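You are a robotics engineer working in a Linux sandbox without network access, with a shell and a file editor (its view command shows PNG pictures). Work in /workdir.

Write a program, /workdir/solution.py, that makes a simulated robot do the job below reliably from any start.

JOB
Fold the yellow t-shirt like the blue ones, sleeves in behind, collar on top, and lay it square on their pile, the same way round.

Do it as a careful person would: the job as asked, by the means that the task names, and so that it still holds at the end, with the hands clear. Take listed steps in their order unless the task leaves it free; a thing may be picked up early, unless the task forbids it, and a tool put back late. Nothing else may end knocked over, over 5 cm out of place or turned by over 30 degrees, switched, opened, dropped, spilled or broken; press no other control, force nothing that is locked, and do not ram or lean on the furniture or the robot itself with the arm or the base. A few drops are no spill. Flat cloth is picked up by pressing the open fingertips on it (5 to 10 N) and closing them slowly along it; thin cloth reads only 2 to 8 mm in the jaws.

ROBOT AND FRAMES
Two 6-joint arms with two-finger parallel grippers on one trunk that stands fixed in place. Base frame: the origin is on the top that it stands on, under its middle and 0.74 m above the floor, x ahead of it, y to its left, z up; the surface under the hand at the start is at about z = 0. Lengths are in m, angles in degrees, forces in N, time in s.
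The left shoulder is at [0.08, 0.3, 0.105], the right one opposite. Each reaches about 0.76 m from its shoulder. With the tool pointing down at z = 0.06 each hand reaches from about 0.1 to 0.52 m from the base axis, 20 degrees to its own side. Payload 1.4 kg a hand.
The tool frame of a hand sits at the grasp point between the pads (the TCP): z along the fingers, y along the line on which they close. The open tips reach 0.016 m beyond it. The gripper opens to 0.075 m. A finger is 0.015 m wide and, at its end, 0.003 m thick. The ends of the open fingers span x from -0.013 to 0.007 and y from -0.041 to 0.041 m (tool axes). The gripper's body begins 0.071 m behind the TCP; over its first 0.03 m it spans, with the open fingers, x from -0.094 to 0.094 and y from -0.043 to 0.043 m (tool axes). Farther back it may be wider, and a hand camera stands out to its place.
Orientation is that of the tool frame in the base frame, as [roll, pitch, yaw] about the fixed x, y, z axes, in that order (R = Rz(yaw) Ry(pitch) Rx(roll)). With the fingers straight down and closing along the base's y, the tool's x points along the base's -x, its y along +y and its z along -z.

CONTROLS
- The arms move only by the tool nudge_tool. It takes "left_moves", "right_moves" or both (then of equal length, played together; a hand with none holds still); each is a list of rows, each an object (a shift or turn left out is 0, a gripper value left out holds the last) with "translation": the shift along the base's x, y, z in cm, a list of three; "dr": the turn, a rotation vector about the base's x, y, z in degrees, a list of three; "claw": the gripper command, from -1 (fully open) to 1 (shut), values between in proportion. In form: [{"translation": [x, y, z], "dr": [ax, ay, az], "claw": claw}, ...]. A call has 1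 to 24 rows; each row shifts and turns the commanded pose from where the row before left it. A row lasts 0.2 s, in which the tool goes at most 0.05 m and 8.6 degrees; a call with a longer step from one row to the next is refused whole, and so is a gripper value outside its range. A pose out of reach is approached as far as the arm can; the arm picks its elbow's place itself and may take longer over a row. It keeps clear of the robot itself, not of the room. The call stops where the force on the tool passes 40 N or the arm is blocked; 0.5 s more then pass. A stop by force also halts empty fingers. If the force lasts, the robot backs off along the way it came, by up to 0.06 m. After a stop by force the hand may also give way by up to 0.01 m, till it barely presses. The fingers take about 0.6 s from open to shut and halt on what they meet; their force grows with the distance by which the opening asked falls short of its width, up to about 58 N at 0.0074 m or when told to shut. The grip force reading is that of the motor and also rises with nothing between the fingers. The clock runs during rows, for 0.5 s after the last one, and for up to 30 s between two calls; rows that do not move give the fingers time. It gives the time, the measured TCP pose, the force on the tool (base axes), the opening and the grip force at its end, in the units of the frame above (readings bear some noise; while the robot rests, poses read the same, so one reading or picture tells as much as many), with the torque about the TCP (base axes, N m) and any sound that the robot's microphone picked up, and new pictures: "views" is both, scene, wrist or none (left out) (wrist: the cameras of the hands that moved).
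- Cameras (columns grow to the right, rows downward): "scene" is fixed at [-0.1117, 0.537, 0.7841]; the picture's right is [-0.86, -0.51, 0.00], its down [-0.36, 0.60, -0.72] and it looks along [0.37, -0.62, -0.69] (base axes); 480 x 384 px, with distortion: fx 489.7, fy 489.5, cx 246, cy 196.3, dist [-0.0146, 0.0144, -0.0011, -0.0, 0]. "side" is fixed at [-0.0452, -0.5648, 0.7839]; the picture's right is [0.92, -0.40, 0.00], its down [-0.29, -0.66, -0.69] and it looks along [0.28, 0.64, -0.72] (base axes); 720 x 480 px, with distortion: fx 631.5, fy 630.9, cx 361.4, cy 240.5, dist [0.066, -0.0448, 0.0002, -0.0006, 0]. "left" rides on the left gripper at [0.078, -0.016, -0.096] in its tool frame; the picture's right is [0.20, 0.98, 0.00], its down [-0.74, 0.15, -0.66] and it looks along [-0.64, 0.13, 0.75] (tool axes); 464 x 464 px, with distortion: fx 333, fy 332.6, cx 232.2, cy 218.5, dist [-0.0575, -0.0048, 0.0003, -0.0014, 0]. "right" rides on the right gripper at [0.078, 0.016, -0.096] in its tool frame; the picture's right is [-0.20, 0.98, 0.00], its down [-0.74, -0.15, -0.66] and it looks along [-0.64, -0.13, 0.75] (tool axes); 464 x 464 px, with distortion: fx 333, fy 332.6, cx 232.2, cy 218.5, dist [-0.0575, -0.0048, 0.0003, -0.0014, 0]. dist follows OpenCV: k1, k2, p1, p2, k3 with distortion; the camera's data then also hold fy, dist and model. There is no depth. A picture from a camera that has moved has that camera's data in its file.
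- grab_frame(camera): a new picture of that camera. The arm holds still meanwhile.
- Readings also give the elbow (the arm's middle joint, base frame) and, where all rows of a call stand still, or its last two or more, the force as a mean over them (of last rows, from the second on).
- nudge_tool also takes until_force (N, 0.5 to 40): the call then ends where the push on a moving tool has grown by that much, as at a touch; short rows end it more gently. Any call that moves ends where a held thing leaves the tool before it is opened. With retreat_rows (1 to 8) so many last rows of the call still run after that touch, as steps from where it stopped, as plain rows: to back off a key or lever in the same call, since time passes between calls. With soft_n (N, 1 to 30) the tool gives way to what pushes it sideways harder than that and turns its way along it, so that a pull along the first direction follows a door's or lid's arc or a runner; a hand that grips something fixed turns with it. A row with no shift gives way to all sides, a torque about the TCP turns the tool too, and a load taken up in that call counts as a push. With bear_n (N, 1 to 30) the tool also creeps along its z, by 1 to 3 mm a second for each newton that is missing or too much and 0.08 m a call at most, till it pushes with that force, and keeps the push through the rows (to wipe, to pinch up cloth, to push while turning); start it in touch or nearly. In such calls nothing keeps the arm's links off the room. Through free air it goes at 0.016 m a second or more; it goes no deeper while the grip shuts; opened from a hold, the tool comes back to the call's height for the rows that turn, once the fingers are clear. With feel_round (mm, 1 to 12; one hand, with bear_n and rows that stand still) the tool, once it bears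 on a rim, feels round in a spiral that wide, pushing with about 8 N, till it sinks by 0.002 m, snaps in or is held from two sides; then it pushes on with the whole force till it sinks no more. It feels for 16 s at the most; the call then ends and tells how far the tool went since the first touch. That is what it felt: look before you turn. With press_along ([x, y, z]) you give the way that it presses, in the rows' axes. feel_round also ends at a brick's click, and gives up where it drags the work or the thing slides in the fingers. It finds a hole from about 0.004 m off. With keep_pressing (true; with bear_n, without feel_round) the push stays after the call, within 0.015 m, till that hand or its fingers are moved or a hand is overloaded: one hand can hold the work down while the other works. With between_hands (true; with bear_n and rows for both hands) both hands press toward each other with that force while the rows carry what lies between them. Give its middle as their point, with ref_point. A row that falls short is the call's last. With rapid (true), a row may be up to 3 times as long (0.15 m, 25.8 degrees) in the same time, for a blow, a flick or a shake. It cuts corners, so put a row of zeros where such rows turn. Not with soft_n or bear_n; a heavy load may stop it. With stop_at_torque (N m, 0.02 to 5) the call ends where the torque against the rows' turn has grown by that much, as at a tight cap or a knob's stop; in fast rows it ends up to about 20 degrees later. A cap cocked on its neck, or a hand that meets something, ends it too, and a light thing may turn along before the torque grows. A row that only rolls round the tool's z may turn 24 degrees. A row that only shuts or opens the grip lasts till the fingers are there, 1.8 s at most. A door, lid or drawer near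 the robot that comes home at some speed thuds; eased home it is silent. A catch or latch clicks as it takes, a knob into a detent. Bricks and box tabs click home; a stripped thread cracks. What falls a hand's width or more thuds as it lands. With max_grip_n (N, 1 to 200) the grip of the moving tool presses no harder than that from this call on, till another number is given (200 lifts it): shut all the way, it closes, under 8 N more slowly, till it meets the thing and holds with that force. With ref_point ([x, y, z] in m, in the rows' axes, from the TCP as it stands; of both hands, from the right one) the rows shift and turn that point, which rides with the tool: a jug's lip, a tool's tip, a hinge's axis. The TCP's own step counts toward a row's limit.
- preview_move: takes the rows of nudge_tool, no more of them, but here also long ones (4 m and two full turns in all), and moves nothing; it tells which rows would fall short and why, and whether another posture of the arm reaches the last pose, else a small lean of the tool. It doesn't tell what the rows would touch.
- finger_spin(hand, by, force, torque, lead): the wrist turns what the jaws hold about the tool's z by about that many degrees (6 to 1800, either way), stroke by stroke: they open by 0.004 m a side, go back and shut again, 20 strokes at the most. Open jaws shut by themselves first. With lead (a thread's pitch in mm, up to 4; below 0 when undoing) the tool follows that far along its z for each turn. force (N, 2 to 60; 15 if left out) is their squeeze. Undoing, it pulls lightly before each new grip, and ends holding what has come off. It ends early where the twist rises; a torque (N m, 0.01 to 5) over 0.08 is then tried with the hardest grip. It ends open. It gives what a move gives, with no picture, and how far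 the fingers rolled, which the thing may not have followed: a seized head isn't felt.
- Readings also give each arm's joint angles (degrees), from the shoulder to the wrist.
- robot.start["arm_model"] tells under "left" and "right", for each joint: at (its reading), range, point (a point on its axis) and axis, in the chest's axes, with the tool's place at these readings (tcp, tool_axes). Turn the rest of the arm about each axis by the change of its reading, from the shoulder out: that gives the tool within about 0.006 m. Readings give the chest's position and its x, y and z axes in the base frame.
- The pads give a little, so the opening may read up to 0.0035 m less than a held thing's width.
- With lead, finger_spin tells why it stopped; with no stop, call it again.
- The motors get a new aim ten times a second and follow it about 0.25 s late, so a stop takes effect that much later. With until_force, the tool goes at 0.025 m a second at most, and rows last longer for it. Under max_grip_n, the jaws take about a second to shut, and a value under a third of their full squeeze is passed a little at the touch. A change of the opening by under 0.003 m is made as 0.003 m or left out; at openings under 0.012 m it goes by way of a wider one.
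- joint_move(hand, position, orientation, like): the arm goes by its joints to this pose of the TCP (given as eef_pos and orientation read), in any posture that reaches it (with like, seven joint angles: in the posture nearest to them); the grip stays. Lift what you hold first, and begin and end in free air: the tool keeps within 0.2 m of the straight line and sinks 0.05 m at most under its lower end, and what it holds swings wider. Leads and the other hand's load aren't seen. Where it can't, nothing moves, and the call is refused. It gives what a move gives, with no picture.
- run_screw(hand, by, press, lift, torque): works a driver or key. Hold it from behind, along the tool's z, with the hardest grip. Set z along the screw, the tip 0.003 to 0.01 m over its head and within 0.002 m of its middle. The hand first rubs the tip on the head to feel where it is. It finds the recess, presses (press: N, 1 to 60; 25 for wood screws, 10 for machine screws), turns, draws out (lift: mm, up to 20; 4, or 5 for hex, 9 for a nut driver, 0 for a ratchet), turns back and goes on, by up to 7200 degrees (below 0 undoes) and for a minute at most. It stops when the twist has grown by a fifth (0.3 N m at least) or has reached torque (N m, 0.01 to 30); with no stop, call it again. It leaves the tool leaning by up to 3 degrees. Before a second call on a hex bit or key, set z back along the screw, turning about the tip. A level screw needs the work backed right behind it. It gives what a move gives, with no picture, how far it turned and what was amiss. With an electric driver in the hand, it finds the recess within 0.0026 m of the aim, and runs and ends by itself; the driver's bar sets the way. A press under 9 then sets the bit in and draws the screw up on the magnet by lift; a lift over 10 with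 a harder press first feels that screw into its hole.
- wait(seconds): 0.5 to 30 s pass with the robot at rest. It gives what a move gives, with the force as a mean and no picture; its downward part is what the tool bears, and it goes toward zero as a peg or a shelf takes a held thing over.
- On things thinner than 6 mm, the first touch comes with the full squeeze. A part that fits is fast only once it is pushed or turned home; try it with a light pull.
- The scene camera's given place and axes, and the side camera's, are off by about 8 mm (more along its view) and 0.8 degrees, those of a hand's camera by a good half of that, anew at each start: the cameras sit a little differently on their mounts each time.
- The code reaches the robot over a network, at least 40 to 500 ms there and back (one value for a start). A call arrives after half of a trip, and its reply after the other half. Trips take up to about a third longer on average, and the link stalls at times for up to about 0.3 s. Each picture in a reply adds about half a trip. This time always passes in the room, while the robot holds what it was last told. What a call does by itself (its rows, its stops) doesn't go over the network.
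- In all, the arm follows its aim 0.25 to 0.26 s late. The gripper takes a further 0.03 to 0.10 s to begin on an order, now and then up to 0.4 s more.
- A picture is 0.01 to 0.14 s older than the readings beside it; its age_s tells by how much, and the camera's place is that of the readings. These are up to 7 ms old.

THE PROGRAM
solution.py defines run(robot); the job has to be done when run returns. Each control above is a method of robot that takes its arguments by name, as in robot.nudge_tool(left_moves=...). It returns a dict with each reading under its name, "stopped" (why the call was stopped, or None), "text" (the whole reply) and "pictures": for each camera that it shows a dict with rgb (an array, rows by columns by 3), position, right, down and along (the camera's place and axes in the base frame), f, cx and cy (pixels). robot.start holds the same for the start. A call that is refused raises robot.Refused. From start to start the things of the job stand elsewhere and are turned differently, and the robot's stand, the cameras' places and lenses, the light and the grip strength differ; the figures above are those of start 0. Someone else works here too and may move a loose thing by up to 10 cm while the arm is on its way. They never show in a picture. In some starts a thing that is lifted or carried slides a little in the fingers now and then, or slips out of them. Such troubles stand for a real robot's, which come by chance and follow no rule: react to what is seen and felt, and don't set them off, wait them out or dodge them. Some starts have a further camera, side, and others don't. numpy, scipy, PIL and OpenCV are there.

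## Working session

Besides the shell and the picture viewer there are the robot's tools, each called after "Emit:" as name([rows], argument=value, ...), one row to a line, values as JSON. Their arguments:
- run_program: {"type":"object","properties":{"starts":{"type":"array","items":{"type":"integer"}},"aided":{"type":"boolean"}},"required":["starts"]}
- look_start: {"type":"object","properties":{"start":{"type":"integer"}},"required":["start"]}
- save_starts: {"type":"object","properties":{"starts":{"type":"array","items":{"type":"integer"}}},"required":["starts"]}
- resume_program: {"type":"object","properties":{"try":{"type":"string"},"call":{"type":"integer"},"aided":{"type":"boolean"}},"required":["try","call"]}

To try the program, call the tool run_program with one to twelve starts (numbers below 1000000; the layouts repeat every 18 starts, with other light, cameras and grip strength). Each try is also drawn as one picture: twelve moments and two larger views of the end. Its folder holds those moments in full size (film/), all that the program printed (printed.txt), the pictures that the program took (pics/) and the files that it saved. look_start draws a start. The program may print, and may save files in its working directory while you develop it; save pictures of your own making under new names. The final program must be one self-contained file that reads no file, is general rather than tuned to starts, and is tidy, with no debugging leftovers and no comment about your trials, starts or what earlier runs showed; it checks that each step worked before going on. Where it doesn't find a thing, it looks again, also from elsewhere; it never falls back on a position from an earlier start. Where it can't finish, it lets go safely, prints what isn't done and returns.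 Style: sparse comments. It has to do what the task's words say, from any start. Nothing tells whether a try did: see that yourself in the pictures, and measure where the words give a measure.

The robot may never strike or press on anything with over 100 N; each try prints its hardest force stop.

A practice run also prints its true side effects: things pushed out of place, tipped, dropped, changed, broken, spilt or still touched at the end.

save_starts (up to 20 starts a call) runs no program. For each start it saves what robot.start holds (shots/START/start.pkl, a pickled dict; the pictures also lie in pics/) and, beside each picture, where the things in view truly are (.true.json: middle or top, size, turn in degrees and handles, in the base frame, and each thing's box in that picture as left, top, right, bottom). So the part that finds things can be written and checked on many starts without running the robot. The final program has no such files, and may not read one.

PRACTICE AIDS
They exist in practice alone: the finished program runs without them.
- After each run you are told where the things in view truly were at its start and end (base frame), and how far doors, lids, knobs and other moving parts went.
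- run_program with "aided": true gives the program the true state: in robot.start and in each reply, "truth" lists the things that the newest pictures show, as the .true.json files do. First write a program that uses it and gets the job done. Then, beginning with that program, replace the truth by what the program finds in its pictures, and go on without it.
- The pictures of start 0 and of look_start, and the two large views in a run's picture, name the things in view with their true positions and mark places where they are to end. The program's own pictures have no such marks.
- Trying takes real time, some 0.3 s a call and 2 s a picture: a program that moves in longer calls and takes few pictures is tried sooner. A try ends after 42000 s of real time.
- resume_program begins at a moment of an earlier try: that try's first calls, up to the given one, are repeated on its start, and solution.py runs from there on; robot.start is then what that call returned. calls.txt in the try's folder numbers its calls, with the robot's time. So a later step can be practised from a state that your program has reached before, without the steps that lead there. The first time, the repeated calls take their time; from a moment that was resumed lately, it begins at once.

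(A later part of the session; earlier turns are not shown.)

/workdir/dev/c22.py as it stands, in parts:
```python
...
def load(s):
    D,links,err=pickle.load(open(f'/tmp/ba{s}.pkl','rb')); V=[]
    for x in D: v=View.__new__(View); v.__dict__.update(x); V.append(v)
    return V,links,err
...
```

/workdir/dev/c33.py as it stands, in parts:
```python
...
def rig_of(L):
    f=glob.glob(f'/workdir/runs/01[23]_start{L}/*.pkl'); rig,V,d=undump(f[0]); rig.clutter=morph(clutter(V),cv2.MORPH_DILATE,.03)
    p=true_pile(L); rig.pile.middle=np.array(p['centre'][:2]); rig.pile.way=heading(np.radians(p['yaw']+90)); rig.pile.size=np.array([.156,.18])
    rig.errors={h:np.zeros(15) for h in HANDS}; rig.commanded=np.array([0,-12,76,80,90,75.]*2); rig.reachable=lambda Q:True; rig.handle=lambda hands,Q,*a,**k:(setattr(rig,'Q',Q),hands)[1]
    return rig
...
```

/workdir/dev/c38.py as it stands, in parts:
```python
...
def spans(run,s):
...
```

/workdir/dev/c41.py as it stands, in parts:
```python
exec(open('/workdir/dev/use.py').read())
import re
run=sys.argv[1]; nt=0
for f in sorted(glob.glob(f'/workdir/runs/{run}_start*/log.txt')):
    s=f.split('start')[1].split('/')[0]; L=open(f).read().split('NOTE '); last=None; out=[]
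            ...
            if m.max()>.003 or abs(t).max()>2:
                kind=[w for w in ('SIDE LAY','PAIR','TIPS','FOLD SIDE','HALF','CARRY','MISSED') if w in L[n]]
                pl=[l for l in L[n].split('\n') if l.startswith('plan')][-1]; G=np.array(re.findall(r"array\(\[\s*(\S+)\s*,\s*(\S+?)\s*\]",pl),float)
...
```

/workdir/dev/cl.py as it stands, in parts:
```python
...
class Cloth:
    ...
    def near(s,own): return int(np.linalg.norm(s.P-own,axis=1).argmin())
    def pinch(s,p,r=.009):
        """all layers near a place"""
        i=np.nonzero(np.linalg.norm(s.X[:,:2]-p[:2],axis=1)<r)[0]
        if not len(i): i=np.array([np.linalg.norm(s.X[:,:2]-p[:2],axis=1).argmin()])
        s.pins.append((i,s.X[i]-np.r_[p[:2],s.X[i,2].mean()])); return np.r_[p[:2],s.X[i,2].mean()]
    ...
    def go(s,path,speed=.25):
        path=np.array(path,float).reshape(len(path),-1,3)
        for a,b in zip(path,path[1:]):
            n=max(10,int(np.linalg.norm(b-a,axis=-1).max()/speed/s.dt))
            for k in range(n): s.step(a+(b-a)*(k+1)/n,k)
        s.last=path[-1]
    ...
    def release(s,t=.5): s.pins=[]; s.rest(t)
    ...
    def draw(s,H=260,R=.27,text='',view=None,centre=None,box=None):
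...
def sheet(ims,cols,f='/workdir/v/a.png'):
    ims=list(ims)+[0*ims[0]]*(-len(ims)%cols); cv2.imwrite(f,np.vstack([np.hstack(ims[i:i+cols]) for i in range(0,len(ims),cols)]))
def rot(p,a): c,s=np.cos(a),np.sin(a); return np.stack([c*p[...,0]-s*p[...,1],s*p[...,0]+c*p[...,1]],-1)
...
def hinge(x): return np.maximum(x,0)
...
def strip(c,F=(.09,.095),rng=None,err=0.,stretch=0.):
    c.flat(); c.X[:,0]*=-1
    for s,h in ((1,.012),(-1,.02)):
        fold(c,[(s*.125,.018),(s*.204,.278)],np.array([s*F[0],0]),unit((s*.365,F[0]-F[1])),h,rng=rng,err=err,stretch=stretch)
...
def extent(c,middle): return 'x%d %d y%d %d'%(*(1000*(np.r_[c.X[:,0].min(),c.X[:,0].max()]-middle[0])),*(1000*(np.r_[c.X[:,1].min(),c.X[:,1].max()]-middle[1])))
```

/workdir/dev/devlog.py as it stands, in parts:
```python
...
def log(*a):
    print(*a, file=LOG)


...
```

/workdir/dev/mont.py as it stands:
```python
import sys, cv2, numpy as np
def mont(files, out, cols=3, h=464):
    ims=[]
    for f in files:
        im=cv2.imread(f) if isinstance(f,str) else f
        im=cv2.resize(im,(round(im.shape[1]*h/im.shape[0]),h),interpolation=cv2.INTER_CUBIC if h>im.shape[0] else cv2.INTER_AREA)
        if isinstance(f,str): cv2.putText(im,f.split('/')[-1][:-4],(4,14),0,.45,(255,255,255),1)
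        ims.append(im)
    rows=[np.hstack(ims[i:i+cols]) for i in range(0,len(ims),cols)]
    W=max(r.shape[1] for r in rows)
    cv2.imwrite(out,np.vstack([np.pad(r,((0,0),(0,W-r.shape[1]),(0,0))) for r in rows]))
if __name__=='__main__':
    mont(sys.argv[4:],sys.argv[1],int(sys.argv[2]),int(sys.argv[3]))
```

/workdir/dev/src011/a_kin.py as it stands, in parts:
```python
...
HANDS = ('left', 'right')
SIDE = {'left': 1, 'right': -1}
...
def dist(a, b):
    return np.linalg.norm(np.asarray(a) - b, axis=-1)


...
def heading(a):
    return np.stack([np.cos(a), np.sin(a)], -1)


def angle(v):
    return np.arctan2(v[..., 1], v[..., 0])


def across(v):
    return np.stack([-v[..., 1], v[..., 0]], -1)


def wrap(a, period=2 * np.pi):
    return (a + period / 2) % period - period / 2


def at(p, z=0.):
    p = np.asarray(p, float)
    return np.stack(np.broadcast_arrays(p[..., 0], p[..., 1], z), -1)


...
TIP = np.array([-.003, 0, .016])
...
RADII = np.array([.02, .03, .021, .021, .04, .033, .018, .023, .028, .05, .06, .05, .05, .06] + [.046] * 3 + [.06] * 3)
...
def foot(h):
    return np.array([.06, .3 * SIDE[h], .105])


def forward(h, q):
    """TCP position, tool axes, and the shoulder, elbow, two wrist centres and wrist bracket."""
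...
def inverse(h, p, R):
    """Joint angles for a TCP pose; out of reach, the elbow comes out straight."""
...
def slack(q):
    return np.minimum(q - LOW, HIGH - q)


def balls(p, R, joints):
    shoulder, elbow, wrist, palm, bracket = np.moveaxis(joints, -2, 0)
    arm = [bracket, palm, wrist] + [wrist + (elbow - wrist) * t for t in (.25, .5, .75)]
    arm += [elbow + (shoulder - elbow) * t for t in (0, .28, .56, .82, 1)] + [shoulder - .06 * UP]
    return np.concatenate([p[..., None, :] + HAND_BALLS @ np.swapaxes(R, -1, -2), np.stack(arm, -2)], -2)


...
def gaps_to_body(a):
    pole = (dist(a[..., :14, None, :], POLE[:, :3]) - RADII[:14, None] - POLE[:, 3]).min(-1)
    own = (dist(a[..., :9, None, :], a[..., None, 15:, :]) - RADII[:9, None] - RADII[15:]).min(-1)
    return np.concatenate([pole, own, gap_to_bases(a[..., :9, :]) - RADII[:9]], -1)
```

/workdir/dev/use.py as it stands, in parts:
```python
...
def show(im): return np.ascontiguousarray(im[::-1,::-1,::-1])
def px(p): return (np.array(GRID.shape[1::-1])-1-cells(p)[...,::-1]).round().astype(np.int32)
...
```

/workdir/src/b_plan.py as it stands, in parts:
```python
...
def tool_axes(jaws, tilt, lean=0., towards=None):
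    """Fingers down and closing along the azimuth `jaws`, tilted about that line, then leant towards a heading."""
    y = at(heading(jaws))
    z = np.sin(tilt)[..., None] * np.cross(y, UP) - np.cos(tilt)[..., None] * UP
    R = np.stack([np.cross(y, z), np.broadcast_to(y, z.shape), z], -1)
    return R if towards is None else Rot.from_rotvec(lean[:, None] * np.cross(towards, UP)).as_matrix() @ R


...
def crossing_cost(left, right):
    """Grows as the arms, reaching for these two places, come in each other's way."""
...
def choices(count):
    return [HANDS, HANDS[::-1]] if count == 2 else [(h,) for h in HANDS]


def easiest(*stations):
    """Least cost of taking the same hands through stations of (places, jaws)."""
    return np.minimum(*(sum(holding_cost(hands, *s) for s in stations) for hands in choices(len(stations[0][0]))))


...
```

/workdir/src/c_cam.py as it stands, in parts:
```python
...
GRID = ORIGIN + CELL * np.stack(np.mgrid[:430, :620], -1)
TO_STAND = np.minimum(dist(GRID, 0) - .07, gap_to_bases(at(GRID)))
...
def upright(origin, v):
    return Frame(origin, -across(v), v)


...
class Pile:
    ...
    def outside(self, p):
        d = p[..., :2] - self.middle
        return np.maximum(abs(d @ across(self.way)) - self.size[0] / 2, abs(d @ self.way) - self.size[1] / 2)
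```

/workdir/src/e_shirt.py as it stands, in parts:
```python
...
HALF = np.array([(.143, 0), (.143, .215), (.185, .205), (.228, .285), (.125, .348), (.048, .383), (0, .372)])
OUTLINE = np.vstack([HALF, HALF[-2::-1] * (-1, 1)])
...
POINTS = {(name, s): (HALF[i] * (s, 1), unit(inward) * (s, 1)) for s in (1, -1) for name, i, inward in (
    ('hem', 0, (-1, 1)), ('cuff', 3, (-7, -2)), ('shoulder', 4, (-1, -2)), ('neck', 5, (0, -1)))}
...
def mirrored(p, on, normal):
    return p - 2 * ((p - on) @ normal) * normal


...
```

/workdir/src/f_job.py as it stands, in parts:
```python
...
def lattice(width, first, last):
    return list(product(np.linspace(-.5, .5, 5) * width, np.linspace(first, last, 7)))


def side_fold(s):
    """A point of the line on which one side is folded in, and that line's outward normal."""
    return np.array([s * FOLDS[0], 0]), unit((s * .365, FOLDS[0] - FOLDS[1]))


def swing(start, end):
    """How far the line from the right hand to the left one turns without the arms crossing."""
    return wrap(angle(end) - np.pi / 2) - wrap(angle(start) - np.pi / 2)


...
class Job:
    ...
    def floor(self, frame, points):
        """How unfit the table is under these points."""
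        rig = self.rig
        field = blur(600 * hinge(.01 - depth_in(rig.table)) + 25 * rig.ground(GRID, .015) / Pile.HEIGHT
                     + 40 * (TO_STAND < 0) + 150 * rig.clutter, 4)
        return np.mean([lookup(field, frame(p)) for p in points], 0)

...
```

```bash
cd /workdir; cat > dev/c42.py <<'E'
"""every pinch: kind, hand, r, lean (+ = towards camera side), opening"""
exec(open('/workdir/dev/use.py').read())
import re
from c38 import spans
run=sys.argv[1]; rows=[]
M={h:np.array([[.2*s,.98,0],[-.74,.15*s,-.66],[-.64,.13*s,.75]]) for h,s in SIDE.items()}
for f in sorted(glob.glob(f'/workdir/runs/{run}_start*/log.txt')):
    s=f.split('start')[1].split('/')[0]; L=open(f).read().split('NOTE '); O=spans(run,s)
    for n in range(len(L)-2):
        T=L[n+1].split('\n'); ip=[i for i,l in enumerate(T) if l.startswith('plan')]
        if not ip: continue
        pl=T[ip[-1]]; G=re.findall(r"'(\w+)': \(array\(\[\s*(\S+)\s*,\s*(\S+?)\s*\]\), (\S+?)\)",pl)
        after=[l for l in T[ip[-1]:] if re.search(r'op \S+ (\d\d)',l)]
        if not after: continue
        kind=next((w for w in ('CARRY','HALF','FOLD SIDE','TIPS','PAIR','SIDE LAY') if w in L[n+1]),'ONE')
        for h,x,y,t in G:
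            ks=[k for k in range(O[n][0]+1,O[n][1]) if os.path.exists(f'/workdir/runs/{run}_start{s}/pics/{k:03d}_{h}.json')]
            if len(ks)<2: continue
            j=json.load(open(f'/workdir/runs/{run}_start{s}/pics/{ks[-2]:03d}_{h}.json')); A=np.array([j[k] for k in ('right','down','along')]); R=A.T@M[h]
            op=float(re.search(h[0]+r' \[[^\]]*\] F\[[^\]]*\] op (\S+)',after[0]).group(1))
            rows.append((kind,s,n,h[0],dist((float(x),float(y)),foot(h)[:2]),np.degrees(np.arcsin(R[2,0])),np.degrees(wrap(angle(R[:,1])-np.radians(float(t)),np.pi)),op*1000))
for kind in ('ONE','TIPS','PAIR','SIDE LAY','FOLD SIDE','HALF','CARRY'):
    r=[x for x in rows if x[0]==kind]; print(kind,len(r),'missed',sum(x[-1]<.8 for x in r),'op',np.percentile([x[-1] for x in r],(10,50,90)))
    print('  ',' '.join('%s.%d%s(r%.2f L%d t%d o%.1f)'%x[1:] for x in r if x[-1]<.8 or kind in('HALF','CARRY')))
E
python dev/c42.py 016
```

```text
ONE 24 missed 0 op [2.33 2.8  4.14]
   
TIPS 63 missed 0 op [2.2  2.7  3.48]
   
PAIR 42 missed 1 op [2.01 2.6  3.38]
   180.5r(r0.39 L-5 t-1 o0.0)
SIDE LAY 96 missed 1 op [2.2  2.65 3.2 ]
   185.8l(r0.41 L2 t1 o0.0)
FOLD SIDE 41 missed 2 op [2.1 2.7 3.2]
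   199.6l(r0.60 L-60 t26 o0.0) 199.7l(r0.58 L-54 t18 o0.0)
HALF 26 missed 5 op [0.   2.65 4.6 ]
   180.16l(r0.57 L-30 t-15 o4.0) 180.16r(r0.23 L34 t-11 o2.4) 182.10l(r0.29 L20 t0 o1.8) 182.10r(r0.28 L-12 t1 o2.5) 188.9l(r0.43 L-18 t0 o2.7) 188.9r(r0.22 L20 t5 o2.5) 193.9l(r0.46 L-21 t-1 o2.0) 193.9r(r0.50 L21 t-6 o2.0) 196.10l(r0.62 L-56 t37 o0.0) 196.10r(r0.33 L-17 t-1 o3.6) 196.11l(r0.61 L-55 t34 o0.0) 196.11r(r0.32 L-17 t-1 o4.4) 196.12l(r0.61 L-56 t34 o0.0) 196.12r(r0.33 L-17 t-1 o4.8) 196.13l(r0.62 L-56 t32 o0.0) 196.13r(r0.34 L-17 t-1 o6.1) 202.9l(r0.27 L-18 t-1 o3.2) 202.9r(r0.27 L21 t-3 o3.2) 205.6l(r0.28 L11 t6 o3.0) 205.6r(r0.45 L-22 t2 o2.6) 208.5l(r0.26 L28 t3 o3.0) 208.5r(r0.26 L-20 t1 o1.9) 215.8l(r0.29 L4 t7 o3.0) 215.8r(r0.43 L-25 t2 o0.0) 215.9l(r0.30 L3 t7 o3.5) 215.9r(r0.43 L-29 t1 o16.5)
CARRY 44 missed 12 op [0.   4.1  7.26]
   180.17l(r0.42 L6 t11 o13.0) 180.17r(r0.33 L-35 t0 o2.2) 180.18l(r0.40 L4 t1 o0.0) 180.18r(r0.32 L-16 t0 o3.6) 180.19l(r0.39 L8 t2 o0.0) 180.19r(r0.32 L-13 t0 o4.2) 182.11l(r0.41 L-13 t1 o5.1) 182.11r(r0.26 L-24 t1 o3.2) 182.12l(r0.40 L5 t31 o0.0) 182.12r(r0.63 L-39 t36 o4.2) 188.10l(r0.35 L-24 t0 o4.0) 188.10r(r0.38 L-14 t4 o4.5) 188.11l(r0.44 L40 t-61 o4.7) 188.11r(r0.66 L-47 t76 o0.0) 193.10l(r0.37 L-19 t0 o4.8) 193.10r(r0.35 L-24 t-4 o4.9) 193.11l(r0.16 L-20 t0 o10.8) 193.11r(r0.48 L-20 t-3 o9.7) 202.10l(r0.25 L-32 t-1 o4.6) 202.10r(r0.44 L7 t-4 o6.7) 202.11l(r0.45 L-44 t-1 o0.0) 202.11r(r0.57 L-34 t11 o3.5) 202.12l(r0.46 L-50 t0 o0.2) 202.12r(r0.55 L-29 t10 o0.0) 202.13l(r0.46 L-49 t3 o0.0) 202.13r(r0.54 L-24 t10 o6.2) 205.7l(r0.36 L-45 t-2 o0.0) 205.7r(r0.46 L-15 t5 o6.7) 205.8l(r0.35 L-45 t-1 o0.0) 205.8r(r0.50 L-15 t6 o6.3) 205.9l(r0.35 L-45 t2 o0.0) 205.9r(r0.52 L-17 t6 o4.4) 205.10l(r0.36 L-45 t4 o2.2) 205.10r(r0.53 L-25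 t13 o8.1) 208.6l(r0.43 L-29 t4 o5.7) 208.6r(r0.24 L-17 t1 o5.1) 208.7l(r0.50 L-29 t-3 o1.6) 208.7r(r0.74 L-66 t86 o3.8) 208.8l(r0.35 L39 t-15 o4.3) 208.8r(r0.71 L-70 t42 o4.3) 215.10l(r0.45 L2 t11 o0.0) 215.10r(r0.37 L-35 t-7 o2.0) 215.11l(r0.47 L13 t18 o7.5) 215.11r(r0.38 L-41 t0 o3.7)
```

```bash
cd /workdir
cat > dev/c43.py <<'E'
"""exact map of close pair pinches by enumeration"""
exec(open('/workdir/dev/use.py').read())
from multiprocessing import Pool
SP=float(sys.argv[1]); LE=float(sys.argv[2]); TW=float(sys.argv[3])
tw,le,fl=np.array(list(product(np.linspace(-TW,TW,5),np.linspace(-LE,LE,7),(0,180)))).T
own=(tw/30)**2+(le/25)**2
def cands(h,p,a):
    R=tool_axes(a+np.radians(tw+fl),np.radians(le)); q=inverse(h,at(p,.0)-R@TIP,R); P,R2,J=forward(h,q); b=balls(P,R2,J)
    ok=(slack(q).min(-1)>4)&(q[:,2]>34)&(dist(P+R2@TIP,at(p))<.002)&(gaps_to_body(b).min(-1)>.008)
    return b[ok][:,:17].astype(np.float32),own[ok]
RR=(RADII[:17,None]+RADII[:17]).astype(np.float32)
def pair(m,a):
    u=across(heading(a)); best=99
    for s in (1,-1):
        pl,pr=m+s*u*SP/2,m-s*u*SP/2
        if crossing_cost(pl,pr)>150: continue
        A,ca=cands('left',pl,a); B,cb=cands('right',pr,a)
        if not len(A) or not len(B): continue
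        a2,b2=A.reshape(-1,3),B.reshape(-1,3); d=np.sqrt(np.maximum((a2**2).sum(1)[:,None]+(b2**2).sum(1)-2*a2@b2.T,0)).reshape(len(A),17,len(B),17)
        g=(d-RR[None,:,None,:]).min((1,3)); best=min(best,(ca[:,None]+cb+99*(g<.008)).min())
    return best
xs,ys,As=np.arange(.1,.62,.02),np.arange(0,.42,.02),np.arange(0,180,15)
def job(a): return [[pair(np.array([x,y]),np.radians(a)) for y in ys] for x in xs]
T=np.array(Pool(2).map(job,As)); T=np.concatenate([np.roll(T[::-1],1,0)[:,:,:0:-1],T],2); np.save('/tmp/pair_%s_%s_%s.npy'%tuple(sys.argv[1:4]),T)
ims=[]
for a,t in zip(As,T):
    im=cv2.applyColorMap((np.clip(t/4,0,1)*255).astype(np.uint8),cv2.COLORMAP_JET); im[t>50]=30; im=cv2.resize(im[::-1,::-1],None,fx=7,fy=7,interpolation=0)
    for x in (.2,.3,.4,.5): r=int((.61-x)/.02*7); im[r]=im[r]//2+100
    for y in (-.3,-.2,-.1,0,.1,.2,.3): c=int((.41-y)/.02*7); im[:,c]=im[:,c]//2+100
    cv2.putText(im,'v %d'%a,(3,14),0,.5,(255,255,255),1); ims.append(im)
cv2.imwrite(sys.argv[4],np.vstack([np.hstack(ims[:6]),np.hstack(ims[6:])]))
E
export OMP_NUM_THREADS=1 OPENBLAS_NUM_THREADS=1; time python dev/c43.py .14 30 20 v/b1.png; python dev/c43.py .14 30 45 v/b2.png; python -c "
import cv2,numpy as np; cv2.imwrite('v/a.png',np.vstack([cv2.imread('v/b1.png'),cv2.imread('v/b2.png')]))"
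```

```text
real	0m18.340s
user	0m34.004s
sys	0m0.152s
```

View /workdir/v/a.png

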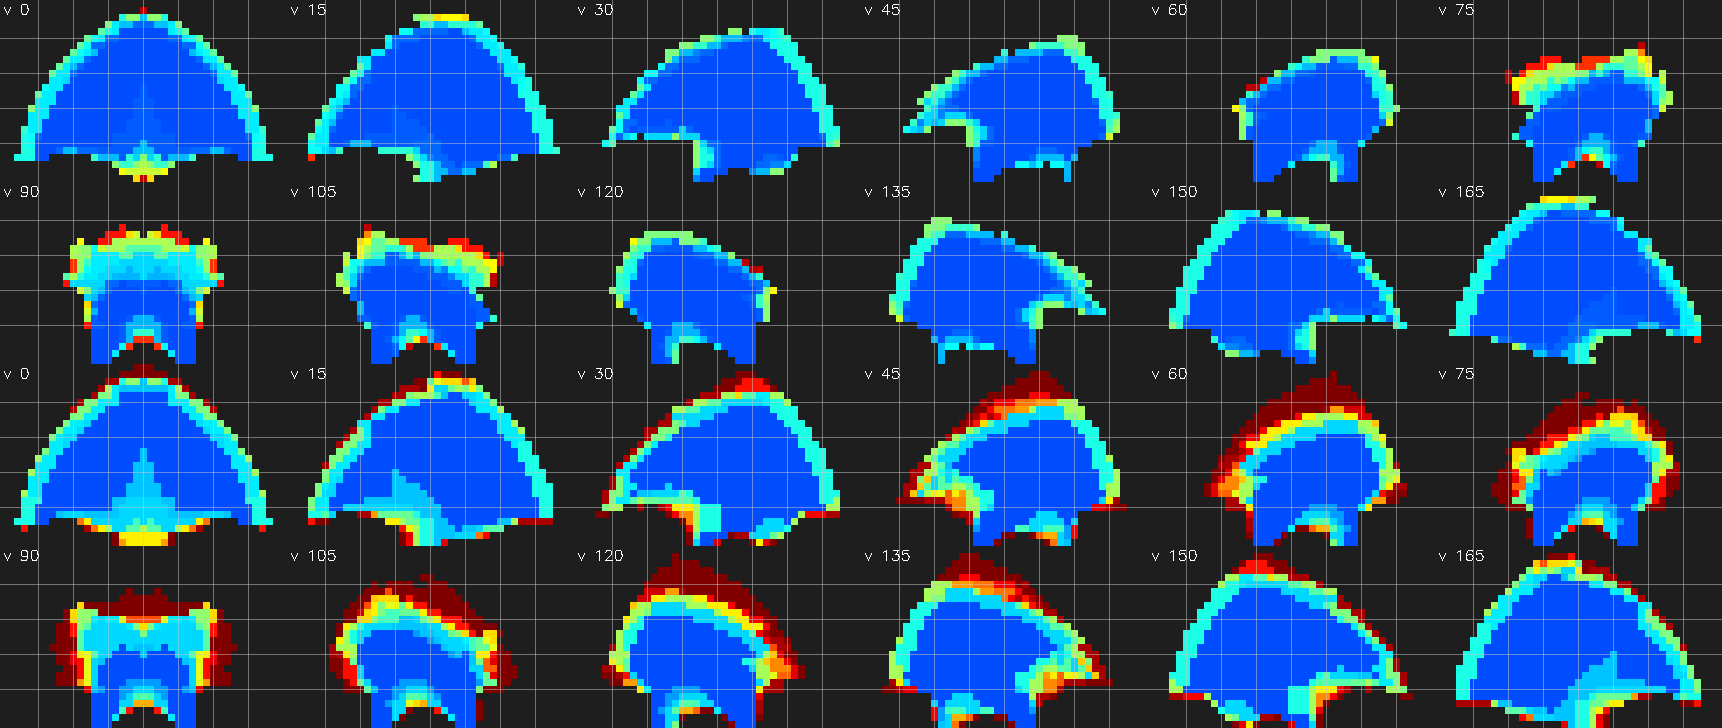

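```bash
cd /workdir; export OMP_NUM_THREADS=1 OPENBLAS_NUM_THREADS=1; python dev/c43.py .14 44 35 v/b1.png; ls runs/013_start* -d | head -20; ls runs/012_start* -d; ls runs/013_start17; cat dev/c33.py
```

```text
runs/013_start12
runs/013_start13
runs/013_start14
runs/013_start15
runs/013_start16
runs/013_start17
runs/012_start0
runs/012_start1
runs/012_start10
runs/012_start11
runs/012_start2
runs/012_start3
runs/012_start4
runs/012_start5
runs/012_start6
runs/012_start7
runs/012_start8
runs/012_start9
calls.txt
film
film.png
log.txt
pics
prev3.pkl
printed.txt
solution.py
step0.pkl
touch.pkl
exec(open('/workdir/dev/use.py').read())
LINES=[]
log=lambda *a:LINES.append(' '.join(map(str,a)))
VARIANT=dict(sweep=True); MOST_MOVES=1e9
def rig_of(L):
    f=glob.glob(f'/workdir/runs/01[23]_start{L}/*.pkl'); rig,V,d=undump(f[0]); rig.clutter=morph(clutter(V),cv2.MORPH_DILATE,.03)
    p=true_pile(L); rig.pile.middle=np.array(p['centre'][:2]); rig.pile.way=heading(np.radians(p['yaw']+90)); rig.pile.size=np.array([.156,.18])
    rig.errors={h:np.zeros(15) for h in HANDS}; rig.commanded=np.array([0,-12,76,80,90,75.]*2); rig.reachable=lambda Q:True; rig.handle=lambda hands,Q,*a,**k:(setattr(rig,'Q',Q),hands)[1]
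    return rig
def fakebox(frame,w,l):
    s=Shape.__new__(Shape); s.mask=fill(np.array([frame(p) for p in ((-w/2,0),(w/2,0),(w/2,l),(-w/2,l))])); s.points=GRID[s.mask]; s.area=len(s.points)*CELL**2; s.rim=rim(s.mask); s.deeper=0; s.printed=False
    return Box(s,frame.v)
def brief(name,f):
    LINES.clear(); t=time.time()
    try: r=f(); ok='ok'
    except Untidy: ok='FAIL'
    out=name+' '+ok+' '+' ; '.join(l.split('cost')[1].replace('clear ','c').replace('tilt ','t').replace('jump ','j').replace('miss ','m').replace('strain ','s').replace(' at ','@').replace('0.','.') for l in LINES if l.startswith('plan'))+' (%.0fs)'%(time.time()-t)
    m=[l.split() for l in LINES if l.startswith('plan')]
    tight=m and min(float(m[-1][m[-1].index('clear')+i]) for i in (1,2))<.004 or m and float(m[-1][m[-1].index('jump')+1])>30
    if ok=='FAIL' or os.environ.get('V') or out.count(';') or tight: print('   ',out,flush=True)
def placements(job):
    out=[]
    for cuff_left in (0,1):
        hem,cuff=[POINTS[n,1][0]+BITE*POINTS[n,1][1] for n in('hem','cuff')]
        line = unit(cuff - hem) * (1 if cuff_left else -1)
        own = Frame((hem + cuff) / 2, line, across(line) * np.sign(across(line) @ (CENTRE - hem)))
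        frames, span = lay_frames(), dist(hem, cuff)
        grasps={'left':Grasp(np.array([.3,.15]),np.array([0,-1])),'right':Grasp(np.array([.3,-.15]),np.array([0,1]))}
        shirts = Frame(frames(own.own(np.zeros(2))), *(frames.direction(own.own(own.origin + d)) for d in np.eye(2)))
        a,b=job.laying_cost(frames, grasps, span, .41),job.folding_cost(shirts)
        hand=dot(across(frames.u),frames.v)>0
        for k in (0,1):
            c=a+b+1e3*(hand==k); i=c.argmin(); out.append((a[i],b[i],upright(shirts.origin[i],shirts.v[i])))
    return sorted(out,key=lambda o:o[0]+o[1])
if __name__=='__main__':
  for L in map(int,sys.argv[1:]):
    job=Job.__new__(Job); rig=job.rig=rig_of(L); job.moves=0; job.misses=0; job.shunned=[]; P=placements(job); last=None
    print('L',L,end=' ',flush=True)
    for a,b,F in P[:3]:
        if last is not None and dist(F.origin,last.origin)<.08: continue
        last=F; os.environ.get('V') and print('  at',F((0,.19)),'way %.0f'%np.degrees(angle(F.v)),'%.0f+%.0f'%(a,b))
        box=fakebox(F,.168,.37); brief('half%.0f/%.0f'%(np.degrees(angle(F.v)),b),lambda:job.fold_over(box.grasps(PAIR - .004), box.frame((0, box.size[1] - .21)), -box.way, .02))
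        box=fakebox(upright(F((0,.173)),F.v),.178,.197); job.shape=box.shape; brief('carry%.0f/%.0f'%(np.degrees(angle(F.v)),b),lambda:job.carry(box))
    box=fakebox(upright(rig.pile.middle-.09*rig.pile.way,rig.pile.way),.178,.197); job.shape=box.shape; job.shape.printed=True; brief('again',lambda:job.carry(box))
```

```bash
cd /workdir; cat > dev/c44.py <<'E'
exec(open('/workdir/dev/c33.py').read().split("def fakebox")[0])
TP,TR=np.load('/tmp/pair_.14_30_20.npy'),np.load('/tmp/pair_.14_44_35.npy')
def soft(T):
    return np.array([ndimage.gaussian_filter(np.where(t>50,30,t),.7) for t in np.pad(T,((0,0),(2,2),(2,2)),constant_values=99)])
TP,TR=soft(TP),soft(TR)
def pc(T,p,v):
    a=np.round(np.degrees(angle(v))/15).astype(int)%12
    return ndimage.map_coordinates(T,[a,(p[:,0]-.06)/.02,(p[:,1]+.44)/.02],order=1,mode='nearest')
x,y,a=(g.ravel() for g in np.meshgrid(np.arange(.14,.56,.01),np.arange(-.36,.37,.01),np.radians(np.arange(0,360,15))))
F=upright(np.c_[x,y]-.19*heading(a),heading(a)); ims=[]
for L in range(18):
    job=Job.__new__(Job); rig=job.rig=rig_of(L); P=rig.pile; P.size=np.array([.18,.199])
    parts={}
    parts['pair']=pc(TP,F((0,.012)),F.v)+pc(TR,F((0,.34)),F.v)+pc(TP,F((0,.19)),F.v)
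    alt=pc(TR,F((0,.03)),F.v)+pc(TP,F((0,.355)),F.v)+pc(TP,F((0,.18)),F.v)
    if 'ALT' in os.environ: parts['pair']=np.minimum(parts['pair'],alt)
    parts['floor']=3*job.floor(F,lattice(.2,-.03,.4))+job.floor(F,[p*(s,1) for s in (1,-1) for p in (*HALF[:5],np.array([.143,.1]),np.array([.17,.28]))])
    parts['side']=parts['pile']=0
    for s in (1,-1):
        ends=[POINTS[n,s][0]-(s*.012,0) for n in('hem','cuff')]
        parts['side']=parts['side']+easiest(([F(p) for p in ends],[F.u]*2),([F(mirrored(p,*side_fold(s))) for p in ends],[F.u]*2))
        parts['pile']=parts['pile']+sum(np.clip((.065-P.outside(F(p)))/.002,0,20) for p in ends)
    parts['pile']=parts['pile']+sum(np.clip((.05-P.outside(F((s*.08,v))))/.002,0,20) for s in(1,-1) for v in(0,.18,.37))
    pl=[F((s*.07,.19)) for s in(1,-1)]
    def turn(hands):
        ends=[upright(P.middle,P.way)((-s*.07,-.085)) for s in(1,-1)]
        t=swing(*((a-b)*SIDE[hands[0]] for a,b in(pl,ends)))
        return .3*(crossing_cost(*(pl[hands.index(h)] for h in HANDS))+crossing_cost(*(ends[hands.index(h)] for h in HANDS)))+t**2+(hinge(abs(t)-2.4)/.13)**2
    parts['turn']=np.minimum(*map(turn,choices(2)))
    c=sum(parts.values()); im=np.full((*GRID.shape[:2],3),40,np.uint8); im[rig.table]=(70,95,130); im[TO_STAND<0]=0; im[rig.clutter]=(0,120,0); im[P.outside(GRID)<0]=(160,110,70); im=show(im[...,::-1])
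    cv2.arrowedLine(im,tuple(px(P.middle).tolist()),tuple(px(P.middle+.08*P.way).tolist()),(255,255,255),3)
    for k,col in enumerate([(0,220,255),(255,255,255)]):
        i=c.argmin(); cv2.polylines(im,[px(np.array([F[i](p) for p in OUTLINE]))],True,col,3-2*k)
        print(L if k==0 else ' ','(%.2f %.2f %4.0f) %3.0f'%(x[i],y[i],np.degrees(a[i]),c[i]),' '.join('%s%.0f'%(n[:2],p[i]) for n,p in parts.items()),end='\n' if k else ' | ')
        c[dist(F.origin,F.origin[i])+.2*dist(F.v,F.v[i])<.2]=999
    im=im[20:400,60:560].copy(); cv2.putText(im,str(L),(5,40),0,1.4,(255,255,255),2); ims.append(cv2.resize(im,(325,247),interpolation=cv2.INTER_AREA))
cv2.imwrite('v/a.png',np.vstack([np.hstack(ims[i:i+6]) for i in(0,6,12)]))
E
time python dev/c44.py
```

```text
0 (0.31 0.02   90)  52 pa6 fl26 si0 pi20 tu1 |   (0.34 -0.06  330)  66 pa6 fl25 si5 pi20 tu10
1 (0.27 0.04   90)  27 pa6 fl1 si13 pi1 tu6 |   (0.31 0.10   30)  40 pa5 fl5 si2 pi20 tu7
2 (0.38 0.05   75)  61 pa8 fl26 si3 pi21 tu3 |   (0.28 -0.12  330)  63 pa6 fl13 si13 pi25 tu6
3 (0.22 0.05   90)  44 pa7 fl7 si28 pi0 tu2 |   (0.28 0.12   30)  53 pa6 fl9 si13 pi24 tu1
4 (0.31 0.16   45)  37 pa32 fl1 si1 pi1 tu3 |   (0.23 0.05   90)  62 pa7 fl6 si26 pi20 tu2
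5 (0.32 0.10   30)  32 pa6 fl3 si1 pi20 tu1 |   (0.32 0.15  120)  33 pa16 fl5 si4 pi0 tu6
6 (0.32 0.09   30)   7 pa5 fl0 si2 pi0 tu0 |   (0.30 0.08  105)  14 pa5 fl5 si1 pi0 tu3
7 (0.26 -0.02  135)  41 pa10 fl7 si7 pi16 tu1 |   (0.29 0.03   90)  44 pa7 fl12 si4 pi20 tu1
8 (0.28 0.06  105)  48 pa5 fl10 si8 pi21 tu4 |   (0.29 -0.11  330)  49 pa6 fl11 si6 pi20 tu6
9 (0.32 0.10   30)  26 pa6 fl1 si1 pi17 tu0 |   (0.31 0.16  120)  42 pa18 fl1 si8 pi8 tu7
10 (0.29 -0.12  330)  29 pa6 fl0 si9 pi7 tu7 |   (0.30 0.01  300)  40 pa5 fl6 si5 pi16 tu9
11 (0.31 0.16   45)  36 pa32 fl1 si1 pi0 tu3 |   (0.27 0.16  120)  61 pa31 fl14 si10 pi3 tu2
12 (0.30 -0.11  330)  43 pa6 fl7 si4 pi20 tu5 |   (0.33 -0.03   75)  60 pa6 fl24 si8 pi20 tu2
13 (0.39 -0.12  270)  21 pa12 fl0 si2 pi2 tu5 |   (0.29 -0.10  195)  32 pa4 fl4 si22 pi2 tu0
14 (0.27 -0.01  210)  25 pa3 fl17 si3 pi0 tu2 |   (0.31 0.04   60)  42 pa7 fl13 si7 pi0 tu14
15 (0.30 0.02   90)  40 pa6 fl12 si1 pi20 tu1 |   (0.26 -0.01  135)  45 pa8 fl8 si9 pi20 tu0
16 (0.31 -0.12  330)  27 pa8 fl0 si7 pi1 tu12 |   (0.29 0.01  150)  28 pa3 fl6 si4 pi4 tu11
17 (0.31 -0.06  300)  35 pa11 fl3 si9 pi0 tu12 |   (0.25 -0.01  135)  37 pa6 fl5 si12 pi1 tu14
real	0m13.696s
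user	0m13.766s
sys	0m0.232s
```

View /workdir/v/a.png

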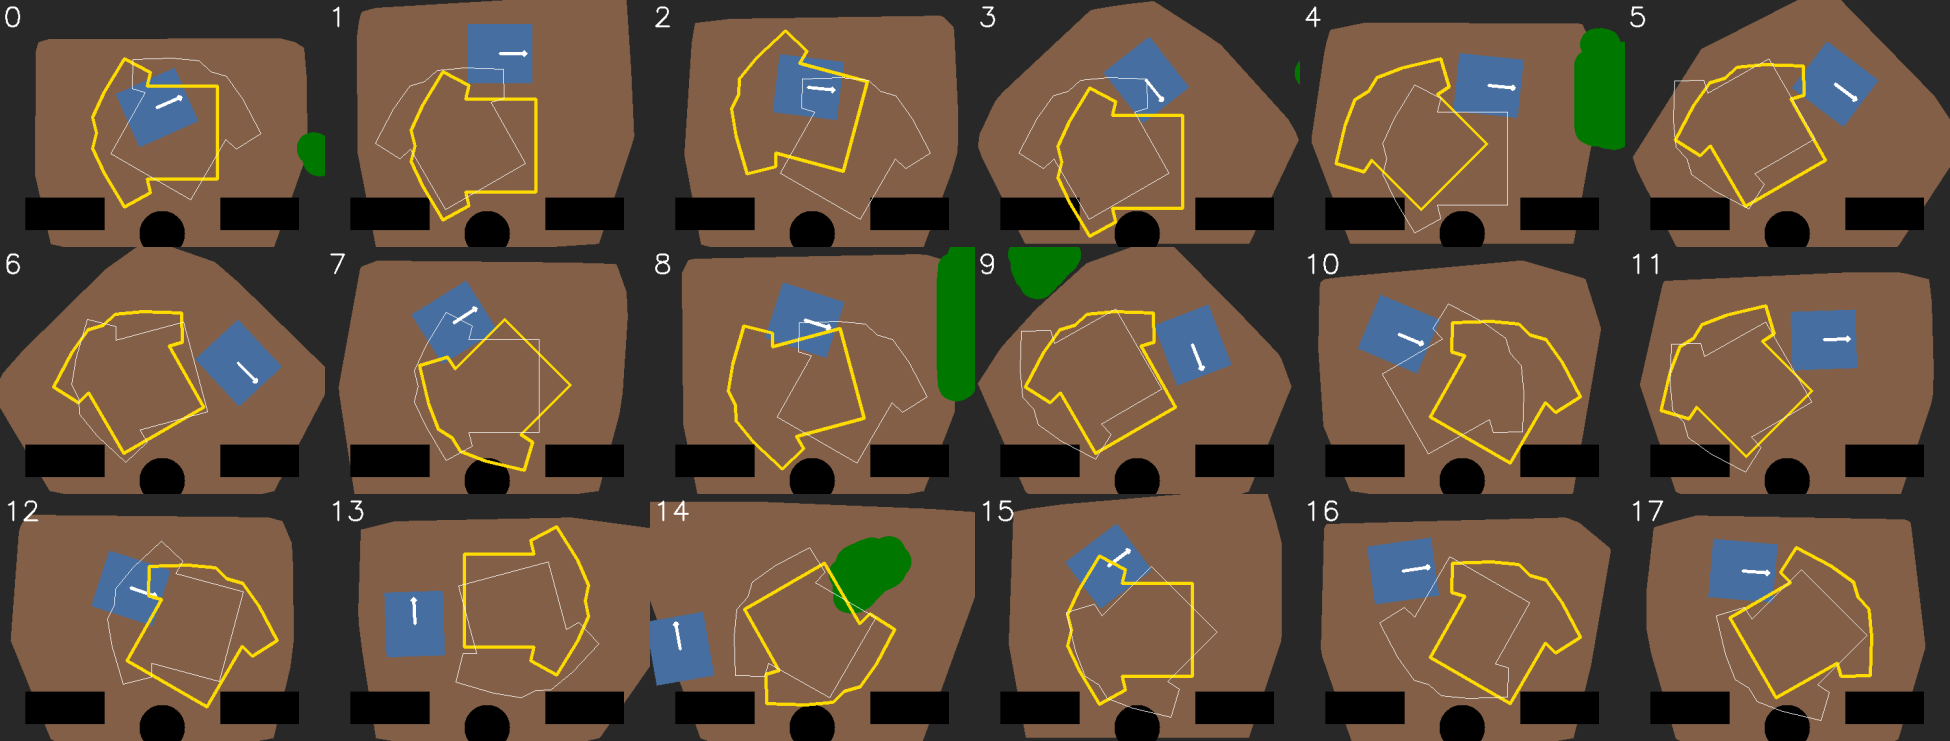

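```bash
cd /workdir/dev; cat > s4.py <<'E'
from cl import *
from multiprocessing import Pool
def job(a):
    cc,mu,seed=a; rng=np.random.default_rng(seed); c=Cloth(c=cc,mu=mu,mus=.3,thick=.006,h=.01); kw=dict(H=200,R=.21)
    strip(c,F=(.085,.09),rng=rng,err=.003,stretch=.01); ims=[c.draw(text='c%g mu%g '%(cc,mu)+extent(c,(0,0)),**kw)]; X0=c.X.copy(); w=.068
    def run(path,name,turn=0):
        c.X=X0.copy(); c.V*=0; P=np.array([c.pinch(np.array((s*w,.022))) for s in (1,-1)])
        c.go([P]+[[(*(np.array([x,y])+rot(np.array([s*(w+.003),0]),t)),z) for s in (1,-1)] for x,y,z,t in path],.15); c.release(.3)
        c.X[:,:2]=rot(c.X[:,:2],-turn); y=c.X[c.near((0,.372)),1]; ims.append(c.draw(text=name+' h%d L%d w%d'%(1000*(y-c.X[c.near((0,0)),1]),1000*np.ptp(c.X[:,1]),1000*np.ptp(c.X[:,0])),**kw))
    def arc(y0,y1,hh,t0=0): return [(0,y0+(y1-y0)*t,.025+hh*np.sin(np.pi*t),0) for t in np.linspace(0,1,9)[1:] if t>=t0]
    run(arc(.022,.335,.14),'arc.14'); run(arc(.022,.335,.09),'arc.09'); run(arc(.022,.335,.05),'arc.05')
    run([(0,.022,.025,0),(0,-.1,.025,0)]+arc(-.1,.213,.12),'low drag')
    for z in (.08,.14):
        y0=.022-(z-.015)*.0-.12; run([(0,.022,.025,0),(0,y0+z*.6,z,0)]+[p for p in arc(y0,y0+.313,.14) if p[1]>y0+z*.6+.03],'up%g'%z)
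    # curved drag, 35 deg
    def curve(T,R,straight):
        p=[(0,.022,.025,0)]+[(R*(1-np.cos(t)),.022-R*np.sin(t),.025,t) for t in np.linspace(0,T,6)[1:]]; e=np.array(p[-1][:2]); v=rot(np.array([0,1.]),T); e=e-straight*v
        return p+[(*e,.025,T)]+[(*(e+v*y),z,T) for _,y,z,_ in arc(0,.313,.12)]
    run(curve(.35,.3,0),'c20',.35); run(curve(.6,.3,.03),'c35',.6)
    return ims
if __name__=='__main__':
    sheet(sum(Pool(2).map(job,[(cc,mu,int(cc*1000+mu*10)) for cc in (.009,.013) for mu in (.5,1.)]),[]),9)
E
time python s4.py
```

```text
real	0m54.445s
user	1m47.060s
sys	0m0.076s
```

View /workdir/v/a.png

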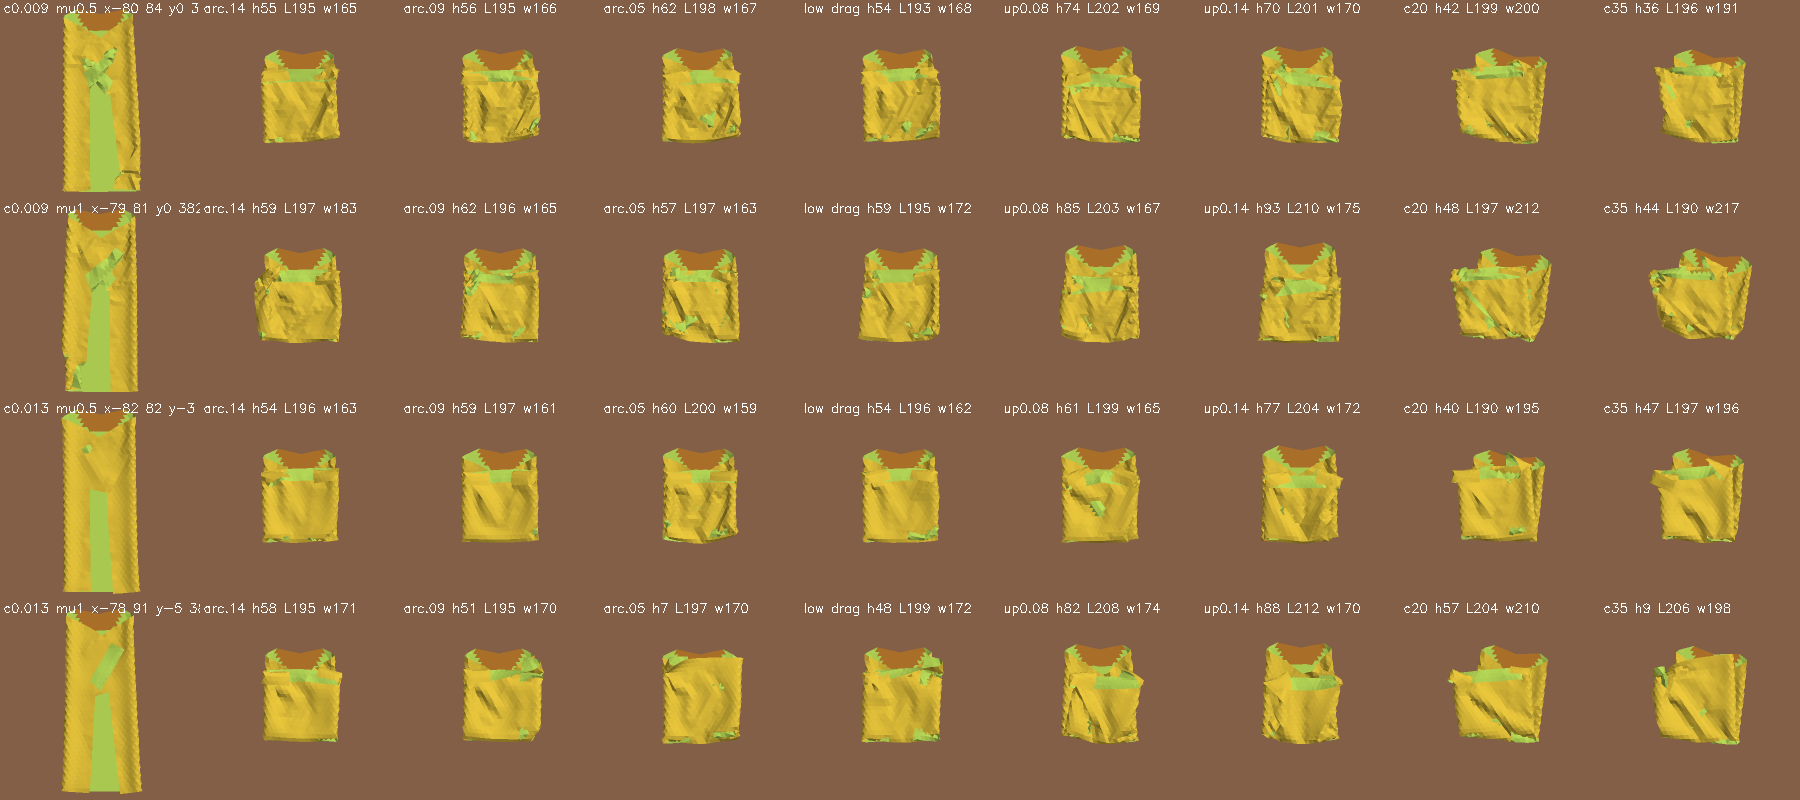

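```bash
cd /workdir; python - <<'E'
s=open('dev/c44.py').read()
a=s.index("    parts={}"); b=s.index("    c=sum(parts.values())")
new='''    parts={}
    def edgecost(p,top=True,w=.06):
        o=P.outside(p); return np.clip((w-o)/.001,0,40).clip(0,np.where(top,8+hinge(o+.035)/.001,99))
    def turn(hands,v):
        pl=[F((s*.07,v)) for s in(1,-1)]
        ends=[upright(P.middle,P.way)((-s*.07,-.085)) for s in(1,-1)]
        t=swing(*((a-b)*SIDE[hands[0]] for a,b in(pl,ends)))
        return .3*(crossing_cost(*(pl[hands.index(h)] for h in HANDS))+crossing_cost(*(ends[hands.index(h)] for h in HANDS)))+t**2+(hinge(abs(t)-2.4)/.13)**2
    opts=[]
    for d in (0,.05,.1,.15,.2):
        c=pc(TP,F((0,.012)),F.v)+pc(TR,F((0,.34-d)),F.v)+pc(TP,F((0,.19-d)),F.v)+pc(TR,F((0,-hinge(d-.08))),F.v)+20*d
        c=c+sum(edgecost(F((s*.07,v)),False,.045) for s in(1,-1) for v in(0,.18-d,.35-d))+np.minimum(*(turn(h,.19-d) for h in choices(2)))+3*job.floor(upright(F((0,.18-d)),F.v),lattice(.2,0,.2))
        opts.append(c)
    parts['pair']=np.min(opts,0); D=np.argmin(opts,0)
    if 'ALT' in os.environ:
        opts=[]
        for d in (0,.05,.1,.15,.2):
            c=pc(TP,F((0,.355)),F.v)+pc(TR,F((0,.03+d)),F.v)+pc(TP,F((0,.18+d)),F.v)+pc(TR,F((0,.37+hinge(d-.08))),F.v)+20*d
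            c=c+sum(edgecost(F((s*.07,v)),False,.045) for s in(1,-1) for v in(.37,.19+d,.02+d))+np.minimum(*(turn(h,.18+d) for h in choices(2)))+3*job.floor(upright(F((0,d)),F.v),lattice(.2,0,.2))
            opts.append(c)
        D=np.where(np.min(opts,0)<parts['pair'],-1-np.argmin(opts,0),D); parts['pair']=np.minimum(parts['pair'],np.min(opts,0))
    parts['floor']=2*job.floor(F,lattice(.2,-.03,.4))+job.floor(F,[p*(s,1) for s in (1,-1) for p in (*HALF[:5],np.array([.143,.1]),np.array([.17,.28]))])
    parts['side']=parts['pile']=0
    for s in (1,-1):
        ends=[POINTS[n,s][0]-(s*.012,0) for n in('hem','cuff')]
        parts['side']=parts['side']+easiest(([F(p) for p in ends],[F.u]*2),([F(mirrored(p,*side_fold(s))) for p in ends],[F.u]*2))
        parts['pile']=parts['pile']+sum(edgecost(F(p)) for p in ends)
'''
s=s[:a]+new+s[b:]; s=s.replace("np.degrees(a[i]),c[i]),","np.degrees(a[i]),c[i]),'d%d'%D[i],")
open('dev/c45.py','w').write(s)
E
ALT=1 python dev/c45.py | cut -d'|' -f1 > /tmp/alt.txt; python dev/c45.py | paste - /tmp/alt.txt
```

```text
0 (0.29 0.19   45)  82 d3 pa54 fl12 si13 pi3 |   (0.30 0.03   90)  93 d0 pa73 fl18 si2 pi0	0 (0.22 -0.18  105)  75 d-4 pa17 fl18 si32 pi8 
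1 (0.35 0.16   60)  16 d3 pa15 fl1 si1 pi0 |   (0.27 0.04   90)  27 d1 pa12 fl1 si13 pi0	1 (0.35 0.16   60)  16 d3 pa15 fl1 si1 pi0 
2 (0.29 -0.21  300)  40 d3 pa21 fl3 si8 pi8 |   (0.29 0.21   60)  46 d3 pa15 fl10 si8 pi12	2 (0.29 -0.21  300)  40 d3 pa21 fl3 si8 pi8 
3 (0.30 -0.19  300)  33 d3 pa15 fl6 si6 pi6 |   (0.29 0.11   30)  36 d1 pa11 fl10 si6 pi8	3 (0.30 -0.19  300)  33 d3 pa15 fl6 si6 pi6 
4 (0.31 0.16   45)  14 d2 pa13 fl1 si1 pi0 |   (0.39 0.26   90)  31 d3 pa18 fl7 si4 pi3	4 (0.31 0.16   45)  14 d2 pa13 fl1 si1 pi0 
5 (0.33 0.13   45)   9 d2 pa8 fl0 si1 pi0 |   (0.31 0.16  120)  25 d1 pa14 fl4 si8 pi0	5 (0.33 0.13   45)   9 d2 pa8 fl0 si1 pi0 
6 (0.32 0.09   30)   8 d1 pa6 fl0 si2 pi0 |   (0.34 0.20   60)  13 d3 pa10 fl2 si0 pi0	6 (0.32 0.09   30)   8 d1 pa6 fl0 si2 pi0 
7 (0.40 -0.17  330)  34 d3 pa29 fl1 si4 pi0 |   (0.23 0.10  105)  37 d2 pa7 fl11 si18 pi1	7 (0.30 -0.19   90)  17 d-5 pa10 fl1 si6 pi0 
8 (0.30 0.21   60)  25 d3 pa13 fl8 si4 pi0 |   (0.30 -0.14  315)  34 d2 pa15 fl7 si3 pi9	8 (0.30 0.21   60)  25 d3 pa13 fl8 si4 pi0 
9 (0.31 0.16   45)  11 d2 pa11 fl0 si1 pi0 |   (0.35 0.21   75)  23 d4 pa11 fl7 si3 pi1	9 (0.31 0.16   45)  11 d2 pa11 fl0 si1 pi0 
10 (0.33 -0.14  315)  16 d2 pa15 fl0 si1 pi0 |   (0.36 -0.19  285)  23 d4 pa19 fl1 si2 pi0	10 (0.32 -0.15  105)  13 d-5 pa13 fl0 si0 pi0 
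11 (0.32 0.15   45)  13 d2 pa11 fl2 si0 pi0 |   (0.38 0.24   90)  26 d3 pa15 fl5 si5 pi0	11 (0.32 0.15   45)  13 d2 pa11 fl2 si0 pi0 
12 (0.31 -0.15  315)  25 d2 pa14 fl3 si1 pi7 |   (0.33 0.05   45)  55 d4 pa25 fl21 si10 pi0	12 (0.31 -0.15  315)  25 d2 pa14 fl3 si1 pi7 
13 (0.39 -0.12  270)  15 d2 pa13 fl0 si2 pi0 |   (0.35 -0.16  300)  17 d4 pa16 fl0 si1 pi0	13 (0.35 -0.13  105)  10 d-4 pa10 fl0 si0 pi0 
14 (0.30 0.15  120)  26 d2 pa11 fl12 si3 pi0 |   (0.26 -0.01  210)  26 d1 pa7 fl16 si3 pi0	14 (0.43 0.18  240)  25 d-5 pa16 fl2 si7 pi0 
15 (0.24 0.09  105)  29 d2 pa7 fl10 si12 pi0 |   (0.21 -0.04  135)  38 d2 pa9 fl8 si21 pi0	15 (0.30 -0.20   90)  17 d-5 pa10 fl1 si6 pi0 
16 (0.32 -0.15  315)  22 d2 pa21 fl0 si0 pi0 |   (0.29 0.01  150)  27 d0 pa16 fl5 si4 pi2	16 (0.32 -0.15  105)  16 d-5 pa15 fl0 si0 pi0 
17 (0.32 -0.15  315)  18 d2 pa18 fl0 si0 pi0 |   (0.32 -0.02   60)  37 d2 pa15 fl11 si11 pi0	17 (0.32 -0.15  315)  18 d2 pa18 fl0 si0 pi0 
```

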